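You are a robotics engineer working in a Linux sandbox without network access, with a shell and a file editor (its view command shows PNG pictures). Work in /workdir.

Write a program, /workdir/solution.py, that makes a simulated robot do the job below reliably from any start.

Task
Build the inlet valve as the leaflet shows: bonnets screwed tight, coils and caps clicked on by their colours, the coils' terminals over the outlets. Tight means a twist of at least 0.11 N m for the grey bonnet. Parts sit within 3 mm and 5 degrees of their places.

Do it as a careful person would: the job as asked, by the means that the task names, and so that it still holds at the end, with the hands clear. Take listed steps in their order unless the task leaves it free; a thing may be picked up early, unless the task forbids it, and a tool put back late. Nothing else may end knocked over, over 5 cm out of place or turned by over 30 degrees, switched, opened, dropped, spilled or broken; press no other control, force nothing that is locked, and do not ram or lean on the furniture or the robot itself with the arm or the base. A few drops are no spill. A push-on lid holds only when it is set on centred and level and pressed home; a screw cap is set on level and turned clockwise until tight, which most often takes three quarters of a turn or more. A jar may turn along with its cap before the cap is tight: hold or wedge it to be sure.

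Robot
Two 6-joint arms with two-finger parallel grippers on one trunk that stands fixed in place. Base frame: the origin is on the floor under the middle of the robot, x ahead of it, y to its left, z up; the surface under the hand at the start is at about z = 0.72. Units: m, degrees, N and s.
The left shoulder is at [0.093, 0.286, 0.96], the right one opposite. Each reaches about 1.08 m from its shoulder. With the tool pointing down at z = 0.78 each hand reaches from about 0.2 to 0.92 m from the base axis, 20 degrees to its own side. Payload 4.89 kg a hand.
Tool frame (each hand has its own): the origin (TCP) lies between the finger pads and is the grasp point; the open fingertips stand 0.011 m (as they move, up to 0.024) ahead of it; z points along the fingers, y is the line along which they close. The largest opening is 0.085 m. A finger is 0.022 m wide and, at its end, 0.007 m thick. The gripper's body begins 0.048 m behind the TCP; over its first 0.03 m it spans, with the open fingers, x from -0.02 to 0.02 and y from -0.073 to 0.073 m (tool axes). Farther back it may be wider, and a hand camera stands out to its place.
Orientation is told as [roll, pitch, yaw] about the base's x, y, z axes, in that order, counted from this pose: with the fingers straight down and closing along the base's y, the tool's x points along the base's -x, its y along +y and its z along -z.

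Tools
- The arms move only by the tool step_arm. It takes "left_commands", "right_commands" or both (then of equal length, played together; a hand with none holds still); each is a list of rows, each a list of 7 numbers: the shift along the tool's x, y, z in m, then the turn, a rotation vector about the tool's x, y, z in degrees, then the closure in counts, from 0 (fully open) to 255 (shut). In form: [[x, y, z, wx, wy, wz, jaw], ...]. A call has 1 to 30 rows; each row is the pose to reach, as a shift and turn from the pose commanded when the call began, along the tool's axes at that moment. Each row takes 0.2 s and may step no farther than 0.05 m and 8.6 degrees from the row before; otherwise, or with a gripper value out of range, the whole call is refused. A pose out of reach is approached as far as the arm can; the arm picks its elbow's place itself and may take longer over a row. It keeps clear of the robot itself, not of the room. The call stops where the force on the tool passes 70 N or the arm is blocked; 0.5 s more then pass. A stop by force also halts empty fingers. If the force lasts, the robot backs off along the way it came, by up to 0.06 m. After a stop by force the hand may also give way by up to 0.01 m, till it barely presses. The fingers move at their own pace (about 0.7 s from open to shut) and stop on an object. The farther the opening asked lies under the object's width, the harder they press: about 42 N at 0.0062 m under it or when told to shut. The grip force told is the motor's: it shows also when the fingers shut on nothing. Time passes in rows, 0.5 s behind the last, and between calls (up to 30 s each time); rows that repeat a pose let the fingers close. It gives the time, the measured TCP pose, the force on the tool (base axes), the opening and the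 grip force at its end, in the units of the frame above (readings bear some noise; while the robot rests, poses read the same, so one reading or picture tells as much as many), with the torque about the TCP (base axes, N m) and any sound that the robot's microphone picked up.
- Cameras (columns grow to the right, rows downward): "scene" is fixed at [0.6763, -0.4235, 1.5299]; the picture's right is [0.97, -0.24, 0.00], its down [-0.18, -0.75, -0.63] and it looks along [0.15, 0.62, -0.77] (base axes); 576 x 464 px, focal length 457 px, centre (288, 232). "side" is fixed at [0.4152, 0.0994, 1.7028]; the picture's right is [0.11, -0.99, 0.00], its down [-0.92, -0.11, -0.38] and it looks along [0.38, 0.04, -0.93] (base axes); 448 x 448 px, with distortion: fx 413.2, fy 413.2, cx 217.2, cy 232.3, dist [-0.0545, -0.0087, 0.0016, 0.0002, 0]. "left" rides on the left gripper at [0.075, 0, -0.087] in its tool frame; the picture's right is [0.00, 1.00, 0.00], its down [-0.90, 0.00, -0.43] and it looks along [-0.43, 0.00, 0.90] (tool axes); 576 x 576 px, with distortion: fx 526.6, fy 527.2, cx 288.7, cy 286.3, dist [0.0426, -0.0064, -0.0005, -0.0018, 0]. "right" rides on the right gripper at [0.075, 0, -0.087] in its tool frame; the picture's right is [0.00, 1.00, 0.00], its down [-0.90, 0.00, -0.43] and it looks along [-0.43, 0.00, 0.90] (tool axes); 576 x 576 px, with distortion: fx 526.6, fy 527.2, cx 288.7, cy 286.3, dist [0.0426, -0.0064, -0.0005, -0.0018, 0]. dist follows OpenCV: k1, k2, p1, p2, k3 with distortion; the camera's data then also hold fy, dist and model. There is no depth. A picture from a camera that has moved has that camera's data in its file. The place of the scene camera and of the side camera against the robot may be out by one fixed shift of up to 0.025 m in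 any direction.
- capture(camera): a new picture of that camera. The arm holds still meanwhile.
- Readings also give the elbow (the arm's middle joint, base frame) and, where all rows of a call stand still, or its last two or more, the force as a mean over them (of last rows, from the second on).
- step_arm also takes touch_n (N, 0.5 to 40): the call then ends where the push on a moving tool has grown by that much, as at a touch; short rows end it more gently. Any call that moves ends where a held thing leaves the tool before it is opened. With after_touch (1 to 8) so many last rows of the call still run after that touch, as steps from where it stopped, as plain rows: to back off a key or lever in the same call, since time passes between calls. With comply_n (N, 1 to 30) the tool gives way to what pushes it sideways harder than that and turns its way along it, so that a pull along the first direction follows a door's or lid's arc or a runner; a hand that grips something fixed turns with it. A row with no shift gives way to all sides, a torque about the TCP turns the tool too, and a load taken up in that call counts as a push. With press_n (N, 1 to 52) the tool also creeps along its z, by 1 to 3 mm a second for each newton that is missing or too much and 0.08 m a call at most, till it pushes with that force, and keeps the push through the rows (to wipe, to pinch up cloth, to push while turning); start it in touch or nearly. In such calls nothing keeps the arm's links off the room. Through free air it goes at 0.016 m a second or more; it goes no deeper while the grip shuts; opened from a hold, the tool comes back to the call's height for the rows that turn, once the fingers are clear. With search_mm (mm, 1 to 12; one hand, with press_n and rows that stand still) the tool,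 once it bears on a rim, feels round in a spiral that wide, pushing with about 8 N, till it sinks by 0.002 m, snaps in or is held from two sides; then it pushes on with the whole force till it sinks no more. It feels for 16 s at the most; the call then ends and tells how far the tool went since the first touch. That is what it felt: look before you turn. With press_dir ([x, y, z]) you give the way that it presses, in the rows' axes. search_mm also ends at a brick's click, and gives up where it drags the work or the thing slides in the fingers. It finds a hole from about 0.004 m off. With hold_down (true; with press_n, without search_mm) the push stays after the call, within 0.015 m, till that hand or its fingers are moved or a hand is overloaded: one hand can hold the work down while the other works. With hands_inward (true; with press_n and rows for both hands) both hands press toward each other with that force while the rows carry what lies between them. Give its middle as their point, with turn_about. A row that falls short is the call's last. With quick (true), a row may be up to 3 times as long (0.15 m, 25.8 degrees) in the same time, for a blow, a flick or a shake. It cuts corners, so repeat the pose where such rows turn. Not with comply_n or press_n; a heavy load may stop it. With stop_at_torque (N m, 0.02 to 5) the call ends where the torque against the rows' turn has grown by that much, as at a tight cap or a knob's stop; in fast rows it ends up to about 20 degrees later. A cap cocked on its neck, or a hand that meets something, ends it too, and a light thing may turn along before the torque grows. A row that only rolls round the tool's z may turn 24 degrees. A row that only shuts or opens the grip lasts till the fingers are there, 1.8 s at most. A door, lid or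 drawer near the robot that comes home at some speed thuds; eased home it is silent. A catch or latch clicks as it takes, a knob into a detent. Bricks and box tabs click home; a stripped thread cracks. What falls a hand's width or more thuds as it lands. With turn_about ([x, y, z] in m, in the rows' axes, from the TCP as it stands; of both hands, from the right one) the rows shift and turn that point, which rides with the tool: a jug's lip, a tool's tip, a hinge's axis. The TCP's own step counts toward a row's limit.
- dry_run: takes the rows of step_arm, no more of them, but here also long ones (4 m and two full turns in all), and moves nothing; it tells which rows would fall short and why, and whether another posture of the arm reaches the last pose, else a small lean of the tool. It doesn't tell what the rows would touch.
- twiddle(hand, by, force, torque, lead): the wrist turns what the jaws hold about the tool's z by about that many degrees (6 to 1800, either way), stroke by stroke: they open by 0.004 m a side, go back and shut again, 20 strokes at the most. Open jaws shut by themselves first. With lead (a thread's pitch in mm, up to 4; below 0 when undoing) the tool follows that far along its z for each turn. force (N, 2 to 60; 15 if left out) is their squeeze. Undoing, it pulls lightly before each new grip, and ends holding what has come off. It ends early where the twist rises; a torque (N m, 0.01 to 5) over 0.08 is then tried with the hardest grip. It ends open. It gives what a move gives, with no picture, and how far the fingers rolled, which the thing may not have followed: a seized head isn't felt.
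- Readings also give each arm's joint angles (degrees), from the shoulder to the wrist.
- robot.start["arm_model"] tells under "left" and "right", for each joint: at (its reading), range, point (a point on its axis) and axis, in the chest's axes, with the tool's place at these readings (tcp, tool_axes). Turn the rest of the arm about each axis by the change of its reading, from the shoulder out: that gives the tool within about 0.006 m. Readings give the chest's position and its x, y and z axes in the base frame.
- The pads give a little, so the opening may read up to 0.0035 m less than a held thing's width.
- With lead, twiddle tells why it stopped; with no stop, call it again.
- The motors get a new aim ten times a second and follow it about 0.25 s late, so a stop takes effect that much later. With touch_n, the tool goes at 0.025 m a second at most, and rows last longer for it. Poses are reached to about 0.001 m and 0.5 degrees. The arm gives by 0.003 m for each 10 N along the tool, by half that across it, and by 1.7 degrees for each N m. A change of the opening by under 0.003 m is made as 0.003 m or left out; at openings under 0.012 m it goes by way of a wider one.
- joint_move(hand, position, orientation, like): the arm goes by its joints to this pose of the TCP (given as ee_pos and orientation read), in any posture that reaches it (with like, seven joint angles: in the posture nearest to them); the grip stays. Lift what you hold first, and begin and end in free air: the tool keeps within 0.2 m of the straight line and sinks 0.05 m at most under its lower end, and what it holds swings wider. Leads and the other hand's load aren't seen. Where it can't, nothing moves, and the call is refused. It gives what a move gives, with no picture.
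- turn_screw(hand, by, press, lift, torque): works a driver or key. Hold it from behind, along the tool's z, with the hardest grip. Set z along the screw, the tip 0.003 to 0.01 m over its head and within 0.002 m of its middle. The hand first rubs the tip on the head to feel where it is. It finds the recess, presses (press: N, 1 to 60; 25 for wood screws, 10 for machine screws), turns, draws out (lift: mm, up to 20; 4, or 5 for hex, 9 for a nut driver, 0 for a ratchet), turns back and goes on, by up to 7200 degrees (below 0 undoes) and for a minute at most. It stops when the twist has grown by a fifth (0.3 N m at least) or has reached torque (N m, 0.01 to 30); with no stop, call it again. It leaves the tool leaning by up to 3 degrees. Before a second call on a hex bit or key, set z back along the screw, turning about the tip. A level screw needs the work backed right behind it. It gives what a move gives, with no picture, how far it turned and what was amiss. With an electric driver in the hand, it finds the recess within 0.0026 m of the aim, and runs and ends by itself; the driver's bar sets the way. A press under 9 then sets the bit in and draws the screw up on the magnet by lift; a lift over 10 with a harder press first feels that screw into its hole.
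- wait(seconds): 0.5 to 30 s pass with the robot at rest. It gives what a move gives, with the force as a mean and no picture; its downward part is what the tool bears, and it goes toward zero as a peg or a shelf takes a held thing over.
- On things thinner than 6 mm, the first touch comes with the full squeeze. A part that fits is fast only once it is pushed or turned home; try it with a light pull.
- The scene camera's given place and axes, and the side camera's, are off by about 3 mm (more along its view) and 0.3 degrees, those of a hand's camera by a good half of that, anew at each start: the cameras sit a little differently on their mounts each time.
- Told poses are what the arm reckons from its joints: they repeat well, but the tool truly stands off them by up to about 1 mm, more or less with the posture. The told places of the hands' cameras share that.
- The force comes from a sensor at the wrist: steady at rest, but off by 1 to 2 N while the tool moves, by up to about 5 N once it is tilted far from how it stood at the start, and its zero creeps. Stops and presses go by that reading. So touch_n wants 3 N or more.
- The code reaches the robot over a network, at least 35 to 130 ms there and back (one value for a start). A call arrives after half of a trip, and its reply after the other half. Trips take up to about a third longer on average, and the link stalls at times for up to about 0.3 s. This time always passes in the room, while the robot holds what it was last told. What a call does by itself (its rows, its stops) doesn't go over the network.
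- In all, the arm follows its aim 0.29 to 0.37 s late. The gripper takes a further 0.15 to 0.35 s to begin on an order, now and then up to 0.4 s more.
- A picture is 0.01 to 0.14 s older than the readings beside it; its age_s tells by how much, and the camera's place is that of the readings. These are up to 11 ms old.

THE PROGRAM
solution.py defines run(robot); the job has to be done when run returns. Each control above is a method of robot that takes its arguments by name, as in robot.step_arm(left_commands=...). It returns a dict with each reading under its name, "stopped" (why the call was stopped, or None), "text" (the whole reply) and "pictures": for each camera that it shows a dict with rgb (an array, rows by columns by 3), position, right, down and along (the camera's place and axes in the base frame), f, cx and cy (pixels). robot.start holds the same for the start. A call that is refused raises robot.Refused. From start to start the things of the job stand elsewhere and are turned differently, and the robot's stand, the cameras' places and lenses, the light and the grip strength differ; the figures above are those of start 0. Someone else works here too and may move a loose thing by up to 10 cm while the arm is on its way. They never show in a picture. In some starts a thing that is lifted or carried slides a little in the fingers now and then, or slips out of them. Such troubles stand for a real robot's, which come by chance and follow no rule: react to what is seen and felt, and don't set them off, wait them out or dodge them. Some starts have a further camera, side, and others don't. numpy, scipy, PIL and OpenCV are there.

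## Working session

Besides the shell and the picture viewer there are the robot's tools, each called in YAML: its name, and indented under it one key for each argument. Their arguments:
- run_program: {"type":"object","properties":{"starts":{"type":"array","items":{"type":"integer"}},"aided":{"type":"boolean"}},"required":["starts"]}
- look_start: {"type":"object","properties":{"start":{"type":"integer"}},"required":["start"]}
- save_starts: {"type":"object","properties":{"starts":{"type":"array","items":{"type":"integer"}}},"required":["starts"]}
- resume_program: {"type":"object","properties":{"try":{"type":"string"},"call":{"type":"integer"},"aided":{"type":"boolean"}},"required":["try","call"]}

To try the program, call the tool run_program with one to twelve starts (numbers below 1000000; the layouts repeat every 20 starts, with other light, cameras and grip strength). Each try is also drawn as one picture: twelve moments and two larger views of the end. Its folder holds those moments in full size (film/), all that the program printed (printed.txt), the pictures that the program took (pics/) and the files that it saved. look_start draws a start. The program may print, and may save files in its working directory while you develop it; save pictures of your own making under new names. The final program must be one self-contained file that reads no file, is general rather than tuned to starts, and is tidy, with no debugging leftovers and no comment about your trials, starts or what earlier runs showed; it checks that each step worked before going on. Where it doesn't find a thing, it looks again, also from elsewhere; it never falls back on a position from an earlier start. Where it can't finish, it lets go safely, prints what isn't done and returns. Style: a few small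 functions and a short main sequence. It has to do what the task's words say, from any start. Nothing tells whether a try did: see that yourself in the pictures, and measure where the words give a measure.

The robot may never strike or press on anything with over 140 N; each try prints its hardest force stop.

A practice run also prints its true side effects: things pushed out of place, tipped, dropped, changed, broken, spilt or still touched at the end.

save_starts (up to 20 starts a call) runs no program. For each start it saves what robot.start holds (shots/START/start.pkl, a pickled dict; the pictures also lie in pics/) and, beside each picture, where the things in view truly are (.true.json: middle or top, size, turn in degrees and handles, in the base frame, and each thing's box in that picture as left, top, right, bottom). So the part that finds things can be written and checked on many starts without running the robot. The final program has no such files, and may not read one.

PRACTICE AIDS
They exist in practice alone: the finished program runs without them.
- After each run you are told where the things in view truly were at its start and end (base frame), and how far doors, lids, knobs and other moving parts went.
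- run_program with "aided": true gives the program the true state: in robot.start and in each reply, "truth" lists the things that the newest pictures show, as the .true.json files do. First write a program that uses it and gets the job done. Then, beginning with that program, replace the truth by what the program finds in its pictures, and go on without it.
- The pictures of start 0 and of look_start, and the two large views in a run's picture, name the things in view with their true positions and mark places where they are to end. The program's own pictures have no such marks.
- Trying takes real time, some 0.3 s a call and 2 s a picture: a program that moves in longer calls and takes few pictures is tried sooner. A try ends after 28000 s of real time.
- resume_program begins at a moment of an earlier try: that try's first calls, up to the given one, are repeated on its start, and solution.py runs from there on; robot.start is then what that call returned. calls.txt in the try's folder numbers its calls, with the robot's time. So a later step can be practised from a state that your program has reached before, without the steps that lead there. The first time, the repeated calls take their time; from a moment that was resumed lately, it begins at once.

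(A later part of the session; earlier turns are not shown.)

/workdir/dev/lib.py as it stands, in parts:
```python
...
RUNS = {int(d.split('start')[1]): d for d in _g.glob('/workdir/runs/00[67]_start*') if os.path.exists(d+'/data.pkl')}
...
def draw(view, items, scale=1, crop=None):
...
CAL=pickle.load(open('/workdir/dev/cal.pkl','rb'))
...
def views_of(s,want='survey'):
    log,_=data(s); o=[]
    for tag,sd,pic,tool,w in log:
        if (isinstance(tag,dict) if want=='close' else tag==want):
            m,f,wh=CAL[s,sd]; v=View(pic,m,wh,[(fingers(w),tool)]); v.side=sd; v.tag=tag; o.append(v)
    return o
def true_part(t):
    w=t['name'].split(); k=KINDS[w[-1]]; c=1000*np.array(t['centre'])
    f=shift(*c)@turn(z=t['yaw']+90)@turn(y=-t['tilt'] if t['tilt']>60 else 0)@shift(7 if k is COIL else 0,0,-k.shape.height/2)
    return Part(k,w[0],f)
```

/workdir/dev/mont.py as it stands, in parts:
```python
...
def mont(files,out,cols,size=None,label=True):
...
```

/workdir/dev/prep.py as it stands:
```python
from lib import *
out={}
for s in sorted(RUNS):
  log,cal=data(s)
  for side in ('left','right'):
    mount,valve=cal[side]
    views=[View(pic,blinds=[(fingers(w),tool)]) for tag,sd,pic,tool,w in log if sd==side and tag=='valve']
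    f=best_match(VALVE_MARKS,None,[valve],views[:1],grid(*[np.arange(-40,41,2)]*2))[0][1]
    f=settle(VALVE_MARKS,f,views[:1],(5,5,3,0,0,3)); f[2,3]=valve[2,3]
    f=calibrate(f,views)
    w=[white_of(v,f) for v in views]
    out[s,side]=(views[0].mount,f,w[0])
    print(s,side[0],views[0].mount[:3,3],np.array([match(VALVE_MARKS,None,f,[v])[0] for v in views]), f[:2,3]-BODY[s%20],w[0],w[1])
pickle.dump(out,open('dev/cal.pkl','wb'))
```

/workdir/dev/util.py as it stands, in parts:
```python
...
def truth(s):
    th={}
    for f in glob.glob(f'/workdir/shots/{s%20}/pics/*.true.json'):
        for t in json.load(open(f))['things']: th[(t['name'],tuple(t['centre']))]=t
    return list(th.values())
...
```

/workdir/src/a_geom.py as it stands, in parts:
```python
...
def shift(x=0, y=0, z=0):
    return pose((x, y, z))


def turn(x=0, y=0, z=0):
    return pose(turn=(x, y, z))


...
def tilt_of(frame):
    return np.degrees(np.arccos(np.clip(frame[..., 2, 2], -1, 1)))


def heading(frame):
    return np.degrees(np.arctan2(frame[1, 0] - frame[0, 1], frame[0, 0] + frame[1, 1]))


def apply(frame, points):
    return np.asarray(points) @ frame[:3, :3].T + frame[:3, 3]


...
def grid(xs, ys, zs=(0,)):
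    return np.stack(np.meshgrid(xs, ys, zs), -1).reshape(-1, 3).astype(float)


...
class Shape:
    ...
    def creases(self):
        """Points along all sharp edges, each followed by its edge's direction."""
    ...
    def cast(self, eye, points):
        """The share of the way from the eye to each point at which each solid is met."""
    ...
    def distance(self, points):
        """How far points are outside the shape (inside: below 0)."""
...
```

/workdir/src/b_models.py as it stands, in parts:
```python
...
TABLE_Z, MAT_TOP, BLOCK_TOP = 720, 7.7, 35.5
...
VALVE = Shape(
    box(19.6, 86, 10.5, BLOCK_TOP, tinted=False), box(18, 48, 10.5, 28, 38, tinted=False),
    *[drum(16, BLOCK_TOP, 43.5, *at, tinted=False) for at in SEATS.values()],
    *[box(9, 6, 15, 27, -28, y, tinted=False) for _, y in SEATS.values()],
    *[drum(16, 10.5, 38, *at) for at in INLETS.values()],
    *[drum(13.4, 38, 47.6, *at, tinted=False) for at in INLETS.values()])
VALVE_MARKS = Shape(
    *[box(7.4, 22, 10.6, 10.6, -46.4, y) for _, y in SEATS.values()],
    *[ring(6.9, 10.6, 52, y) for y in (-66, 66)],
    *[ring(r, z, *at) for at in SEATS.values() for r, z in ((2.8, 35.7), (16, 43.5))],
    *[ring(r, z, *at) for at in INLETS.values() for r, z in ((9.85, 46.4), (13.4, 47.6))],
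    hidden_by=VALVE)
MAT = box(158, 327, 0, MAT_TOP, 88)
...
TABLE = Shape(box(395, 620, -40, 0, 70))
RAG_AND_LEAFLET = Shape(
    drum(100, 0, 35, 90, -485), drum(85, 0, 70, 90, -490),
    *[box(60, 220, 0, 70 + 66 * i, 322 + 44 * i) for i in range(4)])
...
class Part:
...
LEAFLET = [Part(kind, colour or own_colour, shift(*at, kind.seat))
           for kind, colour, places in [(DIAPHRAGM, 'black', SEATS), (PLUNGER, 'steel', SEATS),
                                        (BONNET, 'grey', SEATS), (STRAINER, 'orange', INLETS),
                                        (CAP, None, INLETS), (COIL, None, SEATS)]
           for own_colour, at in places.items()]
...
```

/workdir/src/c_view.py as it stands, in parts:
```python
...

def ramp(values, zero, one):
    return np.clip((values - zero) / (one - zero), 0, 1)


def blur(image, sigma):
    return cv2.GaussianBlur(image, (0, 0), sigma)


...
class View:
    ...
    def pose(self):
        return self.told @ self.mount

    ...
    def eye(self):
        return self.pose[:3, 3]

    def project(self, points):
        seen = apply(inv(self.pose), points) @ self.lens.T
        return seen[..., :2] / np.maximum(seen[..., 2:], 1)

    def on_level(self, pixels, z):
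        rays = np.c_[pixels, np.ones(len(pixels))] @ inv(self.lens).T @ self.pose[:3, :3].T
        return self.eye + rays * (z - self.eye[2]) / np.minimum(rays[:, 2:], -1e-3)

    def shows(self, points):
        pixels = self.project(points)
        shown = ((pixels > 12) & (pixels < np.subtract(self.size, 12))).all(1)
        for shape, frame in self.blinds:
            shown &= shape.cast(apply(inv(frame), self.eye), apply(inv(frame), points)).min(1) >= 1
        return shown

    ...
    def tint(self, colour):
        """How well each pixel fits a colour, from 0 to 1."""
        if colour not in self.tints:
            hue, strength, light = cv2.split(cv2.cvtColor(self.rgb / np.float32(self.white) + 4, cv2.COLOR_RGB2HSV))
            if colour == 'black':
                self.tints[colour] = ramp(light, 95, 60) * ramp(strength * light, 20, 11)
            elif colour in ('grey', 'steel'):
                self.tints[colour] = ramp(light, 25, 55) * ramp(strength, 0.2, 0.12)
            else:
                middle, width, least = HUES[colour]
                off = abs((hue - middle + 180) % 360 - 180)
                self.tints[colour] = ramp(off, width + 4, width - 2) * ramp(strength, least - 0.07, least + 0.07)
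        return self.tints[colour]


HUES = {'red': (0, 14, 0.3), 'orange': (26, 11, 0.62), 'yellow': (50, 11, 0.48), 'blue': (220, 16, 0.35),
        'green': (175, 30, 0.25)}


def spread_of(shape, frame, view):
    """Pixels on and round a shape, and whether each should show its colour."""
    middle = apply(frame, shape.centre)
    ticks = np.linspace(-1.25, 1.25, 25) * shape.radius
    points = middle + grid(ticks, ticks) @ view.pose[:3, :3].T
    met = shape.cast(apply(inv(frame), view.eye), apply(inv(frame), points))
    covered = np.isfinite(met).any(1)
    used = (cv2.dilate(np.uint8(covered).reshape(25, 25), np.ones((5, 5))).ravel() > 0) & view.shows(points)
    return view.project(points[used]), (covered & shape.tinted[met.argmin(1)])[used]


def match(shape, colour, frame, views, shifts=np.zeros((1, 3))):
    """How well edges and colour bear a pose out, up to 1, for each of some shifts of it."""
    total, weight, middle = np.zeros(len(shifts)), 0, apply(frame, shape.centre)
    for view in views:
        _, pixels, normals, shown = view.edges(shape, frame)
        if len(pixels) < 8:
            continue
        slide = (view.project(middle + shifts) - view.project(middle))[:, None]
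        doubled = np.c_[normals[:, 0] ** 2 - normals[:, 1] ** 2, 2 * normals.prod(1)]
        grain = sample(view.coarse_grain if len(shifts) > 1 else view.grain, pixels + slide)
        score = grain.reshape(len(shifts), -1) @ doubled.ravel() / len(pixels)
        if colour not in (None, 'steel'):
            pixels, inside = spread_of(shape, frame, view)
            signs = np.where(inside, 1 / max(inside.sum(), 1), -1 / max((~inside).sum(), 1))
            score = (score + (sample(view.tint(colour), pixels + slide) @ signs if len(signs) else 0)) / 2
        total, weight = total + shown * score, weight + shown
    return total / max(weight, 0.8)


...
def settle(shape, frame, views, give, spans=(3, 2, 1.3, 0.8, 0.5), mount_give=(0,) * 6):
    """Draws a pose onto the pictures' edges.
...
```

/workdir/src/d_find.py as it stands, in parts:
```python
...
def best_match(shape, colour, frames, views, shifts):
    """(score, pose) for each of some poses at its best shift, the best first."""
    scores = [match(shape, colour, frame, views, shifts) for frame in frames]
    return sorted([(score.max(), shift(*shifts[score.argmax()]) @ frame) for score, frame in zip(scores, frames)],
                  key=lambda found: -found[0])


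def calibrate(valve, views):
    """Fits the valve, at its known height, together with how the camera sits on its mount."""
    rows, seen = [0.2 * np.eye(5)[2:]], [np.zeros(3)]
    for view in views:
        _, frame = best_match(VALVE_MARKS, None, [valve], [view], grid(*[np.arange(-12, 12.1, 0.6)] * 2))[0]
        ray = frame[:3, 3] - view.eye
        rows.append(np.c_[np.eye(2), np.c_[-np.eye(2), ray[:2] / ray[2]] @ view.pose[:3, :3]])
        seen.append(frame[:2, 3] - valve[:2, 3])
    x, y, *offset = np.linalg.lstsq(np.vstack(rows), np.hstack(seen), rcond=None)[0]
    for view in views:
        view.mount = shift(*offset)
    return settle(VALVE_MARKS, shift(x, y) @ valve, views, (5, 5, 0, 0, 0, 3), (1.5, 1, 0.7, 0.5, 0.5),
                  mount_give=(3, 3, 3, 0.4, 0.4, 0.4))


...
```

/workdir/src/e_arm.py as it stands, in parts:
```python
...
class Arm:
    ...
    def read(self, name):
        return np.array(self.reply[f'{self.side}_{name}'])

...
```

```bash
cd /workdir && python3 - <<'EOF'
p='src/c_view.py'; s=open(p).read()
a=s.index("        if colour not in self.tints:"); b=s.index("def spread_of")
s=s[:a]+'''        if colour not in self.tints:
            rgb = self.rgb / np.float32(self.white) + 4
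            hue, strength, light = cv2.split(cv2.cvtColor(rgb, cv2.COLOR_RGB2HSV))
            if colour == 'black':
                fit = ramp(light, 85, 55) * ramp(strength, 0.36, 0.24)
            elif colour == 'grey':
                fit = ramp(light, 30, 55) * ramp(strength, 0.3, 0.2) * ramp(rgb[..., 2] / rgb[..., 0], 0.89, 0.95)
            else:
                middle, width, least = HUES[colour]
                off = abs((hue - middle + 180) % 360 - 180)
                fit = ramp(off, width + 2, width - 2) * ramp(strength, least - 0.07, least + 0.07)
            self.tints[colour] = fit
        return self.tints[colour]

    def spots(self, colour, radius):
        """Where something of about that size has that colour or, for bare steel, edges all round."""
        size = radius * self.lens[0, 0] / (self.eye[2] - TABLE_Z)
        if colour == 'steel':
            heat = 4 * (blur(norm(self.grain, axis=2), size / 3) - norm(blur(self.grain, size / 3), axis=2))
        else:
            heat = blur(self.tint(colour), size / 2.5)
        peaks = (heat > 0.3) & (heat == cv2.dilate(heat, np.ones((int(size), int(size)))))
        return self.on_level(np.argwhere(peaks)[:, ::-1], TABLE_Z + 20)


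'''+s[b:]
s=s.replace('''

def ramp(values''','''

HUES = {'red': (0, 12, 0.3), 'orange': (23, 10, 0.52), 'yellow': (53, 8, 0.4), 'blue': (220, 14, 0.33),
        'green': (175, 30, 0.25)}       # the hue, its leeway, the least saturation


def ramp(values''',1)
open(p,'w').write(s)
p='src/d_find.py'; s=open(p).read()
s=s.replace('''    rows, seen = [0.2 * np.eye(5)[2:]], [np.zeros(3)]
    for view in views:
''','''    valve = settle(VALVE_MARKS, valve, views[:1], (5, 5, 0, 0, 0, 3), mount_give=(0, 0, 5, 0, 0, 0))
    rows, seen = [0.2 * np.eye(5)[2:]], [np.zeros(3)]
    for view in views:
        view.mount = views[0].mount
''').replace("view.mount = shift(*offset)","view.mount = view.mount @ shift(*offset)")
s+='''

def floor_under(valve, points):
    x, y, _ = apply(inv(valve), points).T
    return valve[2, 3] + MAT_TOP * ((abs(x - MAT[0]) < MAT[3]) & (abs(y) < MAT[4]))


@lru_cache
def rest_poses(kind):
    """The ways a part can stand or lie on the level z = 0, with its middle over the origin."""
    frames = [turn(z=yaw) @ turn(y=flip) for flip in (0, 180) for yaw in range(0, kind.period or 1, 15)]
    frames += [turn(z=yaw) @ turn(y=kind.lying) @ turn(z=spin)
               for yaw in range(0, 360, 15) for spin in range(0, kind.period or 1, kind.period // 4 or 1)]
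    frames = [frame @ shift(*-kind.shape.centre) for frame in frames]
    return [shift(z=-apply(frame, kind.shape.creases[:, :3])[:, 2].min()) @ frame for frame in frames]


def refine(part, views, valve):
    """Fits a part near its pose: standing flat where it can, else leaning any way."""
    shape, colour, frame = part.kind.shape, part.colour, part.pose
    spin = 10 if part.kind.period else 0
    nudges = [np.eye(4)] + [turn(*12 * sign * axis) for axis in np.eye(3)[:3 if spin else 2] for sign in (-1, 1)]
    for _ in range(3):
        _, frame = best_match(shape, colour, [frame @ shift(*shape.centre) @ nudge @ shift(*-shape.centre)
                                              for nudge in nudges], views, grid(*[range(-3, 4)] * 2, (-1, 0, 1)))[0]
    frames = [settle(shape, start, views, (2, 2, 2, 6, 6, spin), (2, 1.3, 0.8, 0.5)) for start in (frame, part.pose)]
    scores = [match(shape, colour, frame, views)[0] for frame in frames]
    if tilt_of(part.pose) < 20:
        level = floor_under(valve, part.pose[:3, 3])
        frames.append(settle(shape, pose((*part.middle[:2], level), (0, 0, heading(part.pose))), views,
                             (2, 2, 0.2, 0, 0, spin), (2, 1.3, 0.8, 0.5)))
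        scores.append(match(shape, colour, frames[-1], views)[0] + 0.03)
    return Part(part.kind, colour, frames[np.argmax(scores)], max(scores))


def search(kind, colour, point, views, valve):
    """The best fit of a part that rests near a point."""
    shifts = grid(*[np.linspace(-0.6, 0.6, 17) * kind.shape.radius] * 2)
    shifts[:, 2] = floor_under(valve, point + shifts) - valve[2, 3]
    found = best_match(kind.shape, colour, shift(*point[:2], valve[2, 3]) @ rest_poses(kind), views, shifts)
    return max((refine(Part(kind, colour, frame), views, valve) for _, frame in found[:3]), key=lambda part: part.score)
'''
open(p,'w').write(s)
EOF
python3 dev/prep.py | awk '{print $1,$2,$6,$7,$8,$9,$10}' | tr '\n' ';'
cat > dev/t_seed.py <<'EOF'
from lib import *
from collections import defaultdict
import time
def free(valve,P):
    q=apply(inv(valve),P)
    return (TABLE.distance(q*(1,1,0)-(0,0,20))<-10)&(q[:,0]<255)&(RAG_AND_LEAFLET.distance(q)>-15)&~((abs(q[:,0]-9)<62)&(abs(q[:,1])<100))
for s in sorted(RUNS):
    vs=views_of(s); valve=CAL[s,'left'][1]; o=[]
    for kind,col in {(p.kind,p.colour):0 for p in LEAFLET}:
        P=[]
        for v in vs:
            p=v.spots(col,kind.shape.radius); P.append(p[v.shows(p)&free(valve,p)])
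        P=np.vstack(P)
        d=[norm(P[:,:2]-1000*np.array(t['centre'][:2]),axis=1).min() if len(P) else 99 for t in truth(s) if t['name'].endswith(kind.name) and t['name'].startswith(col)]
        o.append(f"{kind.name[:4]} {len(P)}:"+','.join(f'{x:.0f}' for x in d))
    print(s,' | '.join(o))
EOF
echo; python3 dev/t_seed.py
```

```text
2 l [0.84 0.82 0.77 0.85] [-0.17;2 r [0.88 0.84 0.86 0.88] [-0.63;8 l [0.86 0.87 0.81 0.85] [-0.56;8 r [0.87 0.86 0.86 0.87] [-0.4;24 l -1.55] [0.82 0.77 0.75 0.83];24 r -2.63] [0.81 0.79 0.78 0.83];25 l 0.3 ] [0.87 0.78 0.79;25 r 4.24] [0.84 0.8 0.83 0.82];27 l [0.81 0.81 0.75 0.84] [-0.35;27 r 2.59] [0.87 0.82 0.86 0.86];29 l [0.87 0.85 0.83 0.88] [;29 r 0.33] [0.87 0.82 0.85 0.86];30 l [0.82 0.77 0.77 0.83] [-0.35;30 r -0.62] [0.86 0.8 0.84 0.87];31 l [0.88 0.79 0.86 0.88] [;31 r -0.88] [0.84 0.83 0.86 0.84];32 l 1.82] [0.87 0.82 0.8 0.87];32 r -1.54] [0.84 0.82 0.83 0.84];33 l [0.89 0.81 0.89 0.9 ];33 r 0.83] [0.88 0.82 0.85 0.87];35 l [0.83 0.77 0.76 0.85] [-0.08;35 r 4.66] [0.87 0.83 0.85 0.87];36 l [0.83 0.81 0.76 0.84] [;36 r -3.29] [0.9 0.85 0.88 0.9;38 l [0.83 0.77 0.81 0.83] [;38 r -1.69] [0.86 0.83 0.85 0.87];39 l [0.84 0.79 0.77 0.85] [-0.19;39 r -1.52] [0.86 0.81 0.87 0.87];
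2 diap 21:2,2,2 | plun 216:2,3,4 | bonn 3:12,1,9 | stra 8:3,0 | cap 4:0 | cap 3:2 | coil 4:10 | coil 0:99 | coil 3:10
8 diap 14:5,1,3 | plun 254:5,9,6 | bonn 4:12,2,11 | stra 5:1,3 | cap 4:1 | cap 4:1 | coil 4:11 | coil 1:9 | coil 3:5
24 diap 15:3,2,4 | plun 244:5,2,3 | bonn 5:80,1,13 | stra 5:1,1 | cap 4:1 | cap 2:1 | coil 4:12 | coil 4:9 | coil 2:11
25 diap 11:4,5,2 | plun 189:3,5,6 | bonn 5:154,7,9 | stra 7:3,1 | cap 2:2 | cap 2:1 | coil 2:11 | coil 1:9 | coil 2:6
27 diap 14:4,8,3 | plun 231:6,7,2 | bonn 10:1,1,10 | stra 5:1,4 | cap 3:1 | cap 2:1 | coil 3:7 | coil 1:6 | coil 2:10
29 diap 15:3,2,2 | plun 188:3,5,5 | bonn 6:4,1,10 | stra 3:2,1 | cap 4:1 | cap 4:1 | coil 4:11 | coil 1:9 | coil 3:7
30 diap 17:5,2,2 | plun 252:3,2,3 | bonn 2:86,0,11 | stra 3:6,2 | cap 5:1 | cap 2:1 | coil 5:10 | coil 0:99 | coil 2:11
31 diap 13:2,2,5 | plun 190:6,9,7 | bonn 6:13,1,13 | stra 3:0,4 | cap 5:1 | cap 2:1 | coil 5:11 | coil 1:12 | coil 3:11
32 diap 12:2,7,3 | plun 239:2,4,9 | bonn 9:17,2,9 | stra 3:0,6 | cap 3:3 | cap 5:0 | coil 3:11 | coil 1:8 | coil 3:12
33 diap 16:3,6,7 | plun 188:5,2,3 | bonn 6:1,11,9 | stra 4:0,2 | cap 4:1 | cap 4:2 | coil 4:11 | coil 1:5 | coil 3:11
35 diap 10:3,6,4 | plun 190:2,9,3 | bonn 5:11,1,11 | stra 3:1,4 | cap 3:1 | cap 2:1 | coil 3:9 | coil 1:12 | coil 2:11
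36 diap 11:2,2,3 | plun 224:2,3,5 | bonn 6:9,0,5 | stra 3:0,4 | cap 3:2 | cap 5:2 | coil 3:9 | coil 1:10 | coil 4:10
38 diap 10:3,4,2 | plun 191:3,7,1 | bonn 6:10,0,10 | stra 4:7,4 | cap 4:1 | cap 2:2 | coil 4:9 | coil 1:11 | coil 2:12
39 diap 9:1,7,6 | plun 197:3,4,5 | bonn 6:11,1,14 | stra 7:7,3 | cap 4:2 | cap 4:1 | coil 4:8 | coil 1:9 | coil 3:4
```

```bash
cd /workdir && python3 - <<'EOF'
p='src/d_find.py'; s=open(p).read()
s=s[:s.index("def search(")]+'''def search(kind, colour, point, views, valve):
    """The best fit of a part that rests near a point."""
    shifts = grid(*[np.arange(-15, 15.1, 1.5)] * 2)
    shifts[:, 2] = floor_under(valve, point + shifts) - valve[2, 3]
    views = [view for view in views if view.shows(point + shifts[::20]).any()]
    found = best_match(kind.shape, colour, shift(*point[:2], valve[2, 3]) @ rest_poses(kind), views, shifts)
    parts = [Part(kind, colour, frame, score) for score, frame in found[:3]]
    best = max((refine(part, views, valve) if part.score > 0.2 else part for part in parts), key=lambda part: part.score)
    best.coarse = found[0][0]
    return best


def overlaps(part, shape, frame):
    points = apply(inv(frame) @ part.pose, 0.8 * part.kind.shape.creases[:, :3] + 0.2 * part.kind.shape.centre)
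    return (shape.distance(points) < -1).mean() > 0.1


def on_bench(valve, points):
    x, y, _ = (points := apply(inv(valve), points)).T
    return (TABLE.distance(points - (0, 0, 40)) < -10) & (x < 255) & (RAG_AND_LEAFLET.distance(points) > -15) & ~(
        (abs(x - 9) < 62) & (abs(y) < 100))


def find_parts(sorts, views, valve, known=()):
    """All that looks like one of these (kind, colour) pairs and is not one of the known parts."""
    parts = list(known)
    for kind, colour in sorted(sorts, key=lambda sort: sort[1] == 'steel'):
        tried = []
        for view in views:
            spots = view.spots(colour, kind.shape.radius)
            for spot in spots[view.shows(spots) & on_bench(valve, spots)]:
                if all(norm(spot - other) > 10 for other in tried) and not any(
                        part.score > 0.7 and part.kind.shape.distance(apply(inv(part.pose), spot)) < 3 for part in parts):
                    tried.append(spot)
                    parts.append(search(kind, colour, spot, views, valve))
    kept = list(known)
    for part in sorted(parts[len(known):], key=lambda part: -part.score):
        if part.score > 0.2 and not any(overlaps(part, other.kind.shape, other.pose) for other in kept):
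            kept.append(part)
    return kept[len(known):]
'''
open(p,'w').write(s)
EOF
cat > dev/t_find.py <<'EOF'
from lib import *
import time
def nearest(p,s):
    c=[(norm(true_part(t).middle-p.middle),t) for t in truth(s) if t['name'].endswith(p.kind.name) and t['name'].startswith(p.colour)]
    return min(c,key=lambda a:a[0])
for s in map(int,sys.argv[1:]):
    t0=time.process_time(); parts=[]
    for side in ('left','right'):
        vs=[v for v in views_of(s) if v.side==side]; valve=CAL[s,side][1]
        for v in vs: v.blinds.append((VALVE,valve))
        parts+=find_parts({(p.kind,p.colour):0 for p in LEAFLET},vs,valve,parts)
    print('==',s,round(time.process_time()-t0,1),'s')
    good=[];bad=[]
    for p in parts:
        d,t=nearest(p,s)
        if d<8: good.append(f"{p.kind.name[:4]} {p.coarse:.2f}/{p.score:.2f} d{d:.1f} t{tilt_of(p.pose):.0f}/{t['tilt']}")
        else: bad.append(f"{p.kind.name[:4]} {p.coarse:.2f}/{p.score:.2f} t{tilt_of(p.pose):.0f} {apply(inv(valve),p.middle).round().astype(int)}")
    print(len(good),'; '.join(sorted(good))); print(' BAD',len(bad),'; '.join(bad[:8]))
EOF
export OMP_NUM_THREADS=1 OPENBLAS_NUM_THREADS=1; python3 dev/t_find.py 36 & python3 dev/t_find.py 31; wait
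```

```text
== 36 63.8 s
16 bonn 0.32/0.33 d2.6 t118/105; bonn 0.54/0.79 d1.1 t91/93; bonn 0.66/0.83 d0.3 t0/0; cap 0.76/0.94 d0.7 t0/0; cap 0.77/0.90 d0.6 t0/0; coil 0.53/0.63 d3.1 t162/12; coil 0.55/0.70 d0.1 t180/0; coil 0.64/0.81 d0.9 t0/0; diap 0.64/0.79 d0.9 t0/0; diap 0.66/0.80 d0.8 t0/0; diap 0.67/0.81 d0.6 t0/0; plun 0.26/0.55 d0.5 t0/0; plun 0.29/0.37 d1.1 t92/90; plun 0.37/0.64 d0.4 t0/0; stra 0.66/0.80 d0.8 t0/0; stra 0.69/0.82 d0.9 t0/0
 BAD 26 plun 0.23/0.42 t91 [-65 313  13]; plun 0.21/0.38 t65 [ 45 312  13]; plun 0.30/0.36 t78 [81 -5 12]; plun 0.21/0.36 t79 [-75 141   4]; plun 0.21/0.35 t99 [ 20 106  13]; plun 0.24/0.33 t153 [152 110  24]; plun 0.22/0.33 t92 [-30 105  10]; plun 0.21/0.31 t89 [236 307  12]
== 31 63.9 s
15 bonn 0.60/0.77 d0.4 t104/105; bonn 0.66/0.85 d0.5 t0/0; cap 0.63/0.87 d2.2 t15/15; cap 0.74/0.92 d1.2 t0/0; coil 0.48/0.72 d1.4 t1/0; coil 0.66/0.83 d0.2 t0/0; coil 0.67/0.86 d0.2 t0/0; diap 0.60/0.81 d1.2 t30/30; diap 0.66/0.82 d0.3 t0/0; diap 0.68/0.89 d0.7 t0/0; plun 0.24/0.48 d1.7 t1/0; plun 0.27/0.42 d0.3 t0/0; plun 0.36/0.57 d1.5 t1/0; stra 0.64/0.80 d0.4 t0/0; stra 0.67/0.82 d0.2 t0/0
 BAD 31 plun 0.25/0.44 t25 [-77 158  14]; plun 0.28/0.44 t84 [-127  127    2]; plun 0.27/0.42 t0 [129 -10  23]; plun 0.22/0.41 t125 [ 21 108  14]; plun 0.22/0.37 t90 [-65 314  13]; plun 0.26/0.36 t80 [79 -2 16]; plun 0.26/0.36 t91 [-30 105  11]; bonn 0.30/0.35 t27 [140 142  31]
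```

```bash
cd /workdir && cat > dev/t_pl.py <<'EOF'
from lib import *
ims=[]
for s in sorted(RUNS):
    for t in truth(s):
        if 'plunger' in t['name']:
            p=true_part(t); n=0
            for v in views_of(s,'close')+views_of(s):
                if v.shows(p.middle[None])[0] and n<2:
                    sc=norm(v.eye-p.middle)/526*3.0; n+=1
                    im=draw(v,[],sc,(p.middle,64)); cv2.putText(im,str(s),(2,12),0,0.4,(255,0,255)); ims.append(im)
mont(ims,'v/m.png',12)
EOF
python3 dev/t_pl.py
```

```text
(no output)
```

View /workdir/v/m.png

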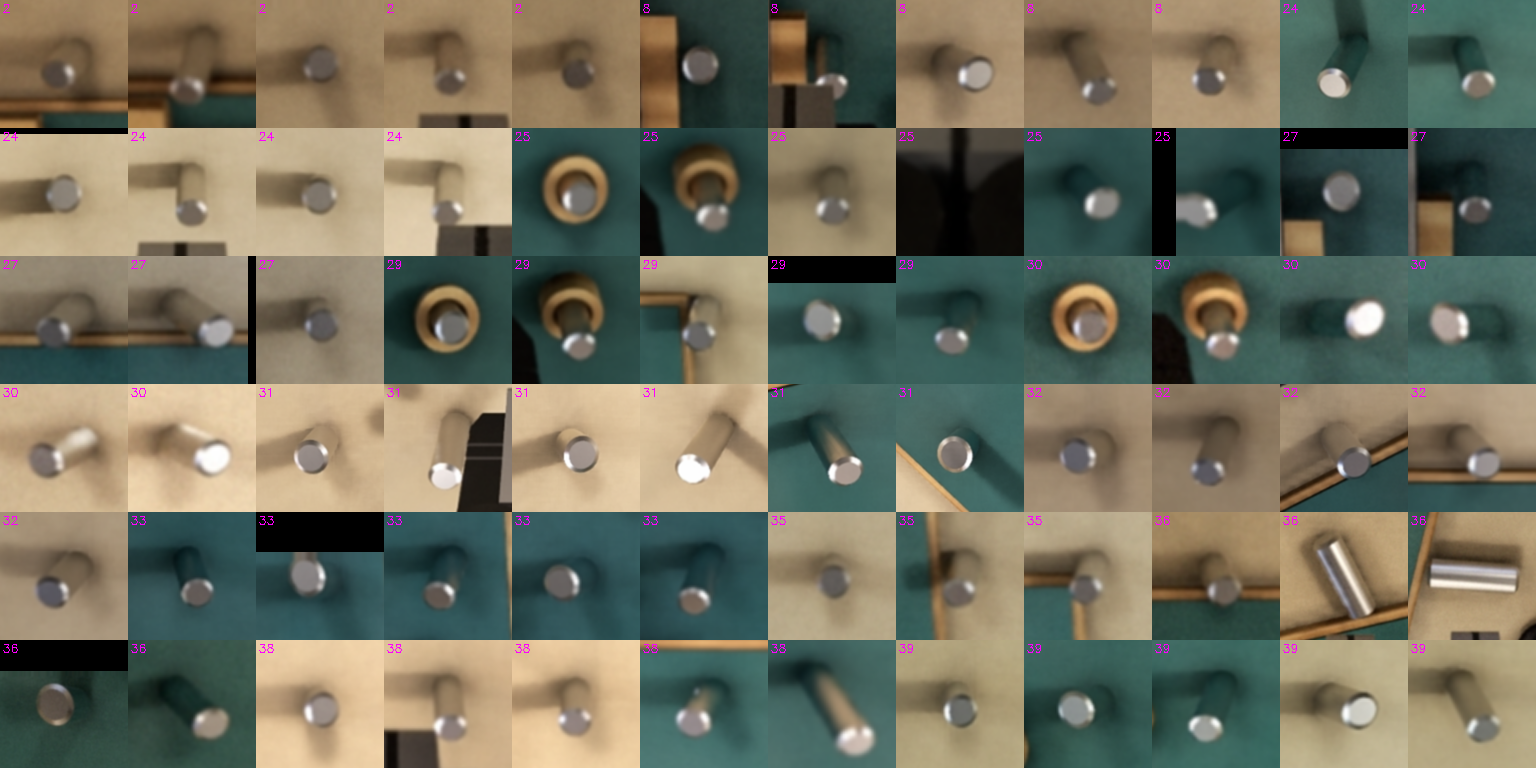

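```bash
cd /workdir && python3 - <<'EOF'
p='src/c_view.py'; s=open(p).read()
s=s.replace('''            else:
                middle, width''','''            elif colour == 'steel':
                strength = cv2.cvtColor(rgb * np.float32([1.06, 1, 0.92]), cv2.COLOR_RGB2HSV)[..., 1]
                fit = ramp(255 * strength / (cv2.medianBlur(np.uint8(255 * strength), 101) + 1.0), 0.88, 0.7)
            else:
                middle, width''')
a=s.index("    def spots("); b=s.index("def spread_of")
s=s[:a]+'''    def spots(self, colour, radius):
        """Where something of about that size has that colour."""
        size = radius * self.lens[0, 0] / (self.eye[2] - TABLE_Z)
        heat = blur(self.tint(colour), size / 2)
        peaks = (heat > 0.4) & (heat == cv2.dilate(heat, np.ones((int(2 * size),) * 2)))
        return self.on_level(np.argwhere(peaks)[:, ::-1], TABLE_Z + 22)


'''+s[b:]
a=s.index("def spread_of"); b=s.index("def match(")
s=s[:a]+'''def spread_of(shape, colour, frame, view):
    """Pixels on and round a shape, and whether each should show its colour."""
    ticks = np.linspace(-1.25, 1.25, 25) * shape.radius
    points = apply(frame, shape.centre) + grid(ticks, ticks) @ view.pose[:3, :3].T
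    met = shape.cast(apply(inv(frame), view.eye), apply(inv(frame), points))
    covered = np.isfinite(met).any(1)
    inside = covered & shape.tinted[met.argmin(1)]
    if colour == 'steel':       # it mirrors the bench, except on top
        depth = met.min(1) * (view.eye[2] - points[:, 2])
        covered = inside = depth < depth.min() + 3
    used = (cv2.dilate(np.uint8(covered).reshape(25, 25), np.ones((5, 5))).ravel() > 0) & view.shows(points)
    return view.project(points[used]), inside[used]


'''+s[b:]
s=s.replace("if colour not in (None, 'steel'):","if colour:").replace("spread_of(shape, frame, view)","spread_of(shape, colour, frame, view)")
open(p,'w').write(s)
p='src/d_find.py'; s=open(p).read()
s=s.replace("view.spots(colour, kind.shape.radius)","view.spots(colour, kind.shape.half[0, 0])")
open(p,'w').write(s)
EOF
export OMP_NUM_THREADS=1 OPENBLAS_NUM_THREADS=1; python3 dev/t_find.py 36 > /tmp/a & python3 -m cProfile -s tottime dev/t_find.py 31 | head -24 | cut -c1-700; wait; cat /tmp/a
cat > dev/t_coil.py <<'EOF'
from lib import *
ims=[]
for s in (27,35,36,38):
    vs=[v for v in views_of(s,'close') if 'coil' in v.tag['name']]
    p=true_part(vs[0].tag); valve=CAL[s,'right'][1]
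    p=refine(p,vs,valve); print(p.score,tilt_of(p.pose),vs[0].tag['tilt'])
    ims+=[draw(v,[(p.kind.shape,p.pose,(0,255,0))],2,(p.middle,220)) for v in vs]
mont(ims,'v/m.png',4)
EOF
python3 dev/t_coil.py
```

```text
== 31 67.0 s
15 bonn 0.62/0.77 d0.5 t104/105; bonn 0.66/0.85 d0.5 t0/0; cap 0.63/0.87 d2.9 t15/15; cap 0.74/0.92 d1.2 t0/0; coil 0.48/0.75 d0.3 t0/0; coil 0.64/0.83 d0.2 t0/0; coil 0.67/0.86 d0.2 t0/0; diap 0.60/0.81 d1.0 t29/30; diap 0.64/0.82 d0.3 t0/0; diap 0.69/0.89 d0.7 t0/0; plun 0.45/0.54 d2.0 t173/0; plun 0.47/0.51 d0.7 t0/0; plun 0.53/0.65 d0.9 t0/0; stra 0.63/0.80 d0.4 t0/0; stra 0.68/0.82 d0.2 t0/0
 BAD 10 plun 0.42/0.47 t0 [133   0  23]; plun 0.24/0.38 t12 [ 23 157  22]; plun 0.29/0.36 t103 [127 -31  12]; plun 0.28/0.35 t92 [145 142  12]; bonn 0.33/0.34 t26 [140 146  35]; plun 0.42/0.43 t91 [ 234 -305   16]; plun 0.33/0.41 t101 [ 178 -459    4]; plun 0.35/0.39 t0 [ 116 -389   15]
         8450105 function calls (8388612 primitive calls) in 68.363 seconds

   Ordered by: internal time

   ncalls  tottime  percall  cumtime  percall filename:lineno(function)
   334892   15.578    0.000   15.578    0.000 {method 'reduce' of 'numpy.ufunc' objects}
    43998   13.735    0.000   28.055    0.001 <string>:118(cast)
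     3463   10.451    0.003   59.290    0.017 <string>:124(match)
    14289    6.228    0.000    6.228    0.000 {remap}
    14289    1.735    0.000    7.963    0.001 <string>:17(sample)
   137898    1.654    0.000    3.437    0.000 _linalg.py:557(inv)
     8034    1.640    0.000    6.052    0.001 <string>:105(edges)
   164235    1.482    0.000    1.516    0.000 <string>:46(apply)
      154    1.168    0.008    1.168    0.008 {GaussianBlur}
    48025    0.965    0.000    1.261    0.000 _index_tricks_impl.py:344(__getitem__)
    54618    0.787    0.000    2.902    0.000 <string>:43(project)
     6384    0.704    0.000   26.593    0.004 <string>:110(spread_of)
     6453    0.691    0.000    1.200    0.000 <string>:83(tint)
    14790    0.616    0.000   26.408    0.002 <string>:51(shows)
     6492    0.499    0.000    0.499    0.000 {dilate}
    20160    0.393    0.000    0.501    0.000 _stride_tricks_impl.py:340(_broadcast_to)
== 36 61.5 s
16 bonn 0.32/0.35 d2.6 t117/105; bonn 0.53/0.79 d0.6 t92/93; bonn 0.66/0.83 d0.3 t0/0; cap 0.70/0.94 d0.7 t0/0; cap 0.76/0.90 d0.6 t0/0; coil 0.52/0.64 d3.5 t16/12; coil 0.55/0.78 d1.0 t0/0; coil 0.63/0.81 d0.8 t0/0; diap 0.64/0.79 d0.9 t0/0; diap 0.65/0.80 d0.8 t0/0; diap 0.67/0.81 d0.6 t0/0; plun 0.45/0.61 d0.5 t0/0; plun 0.52/0.66 d0.4 t0/0; plun 0.58/0.63 d0.3 t90/90; stra 0.64/0.80 d0.9 t0/0; stra 0.70/0.82 d0.9 t0/0
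 BAD 8 plun 0.32/0.41 t88 [153 109  13]; plun 0.24/0.35 t12 [ 24 158  21]; plun 0.42/0.42 t90 [ 238 -308   11]; plun 0.33/0.40 t104 [ 132 -386    4]; stra 0.29/0.40 t168 [  55 -430   15]; plun 0.31/0.39 t0 [ 164 -462   15]; plun 0.23/0.26 t89 [-51 -40  14]; plun 0.34/0.21 t91 [ 238 -273   11]
0.8947834992309249 12.765252077398998 14
0.8701779505186018 21.42980574499189 22
0.8537854811322974 12.20861898955733 12
0.8298038111602034 13.369018004495604 13
```

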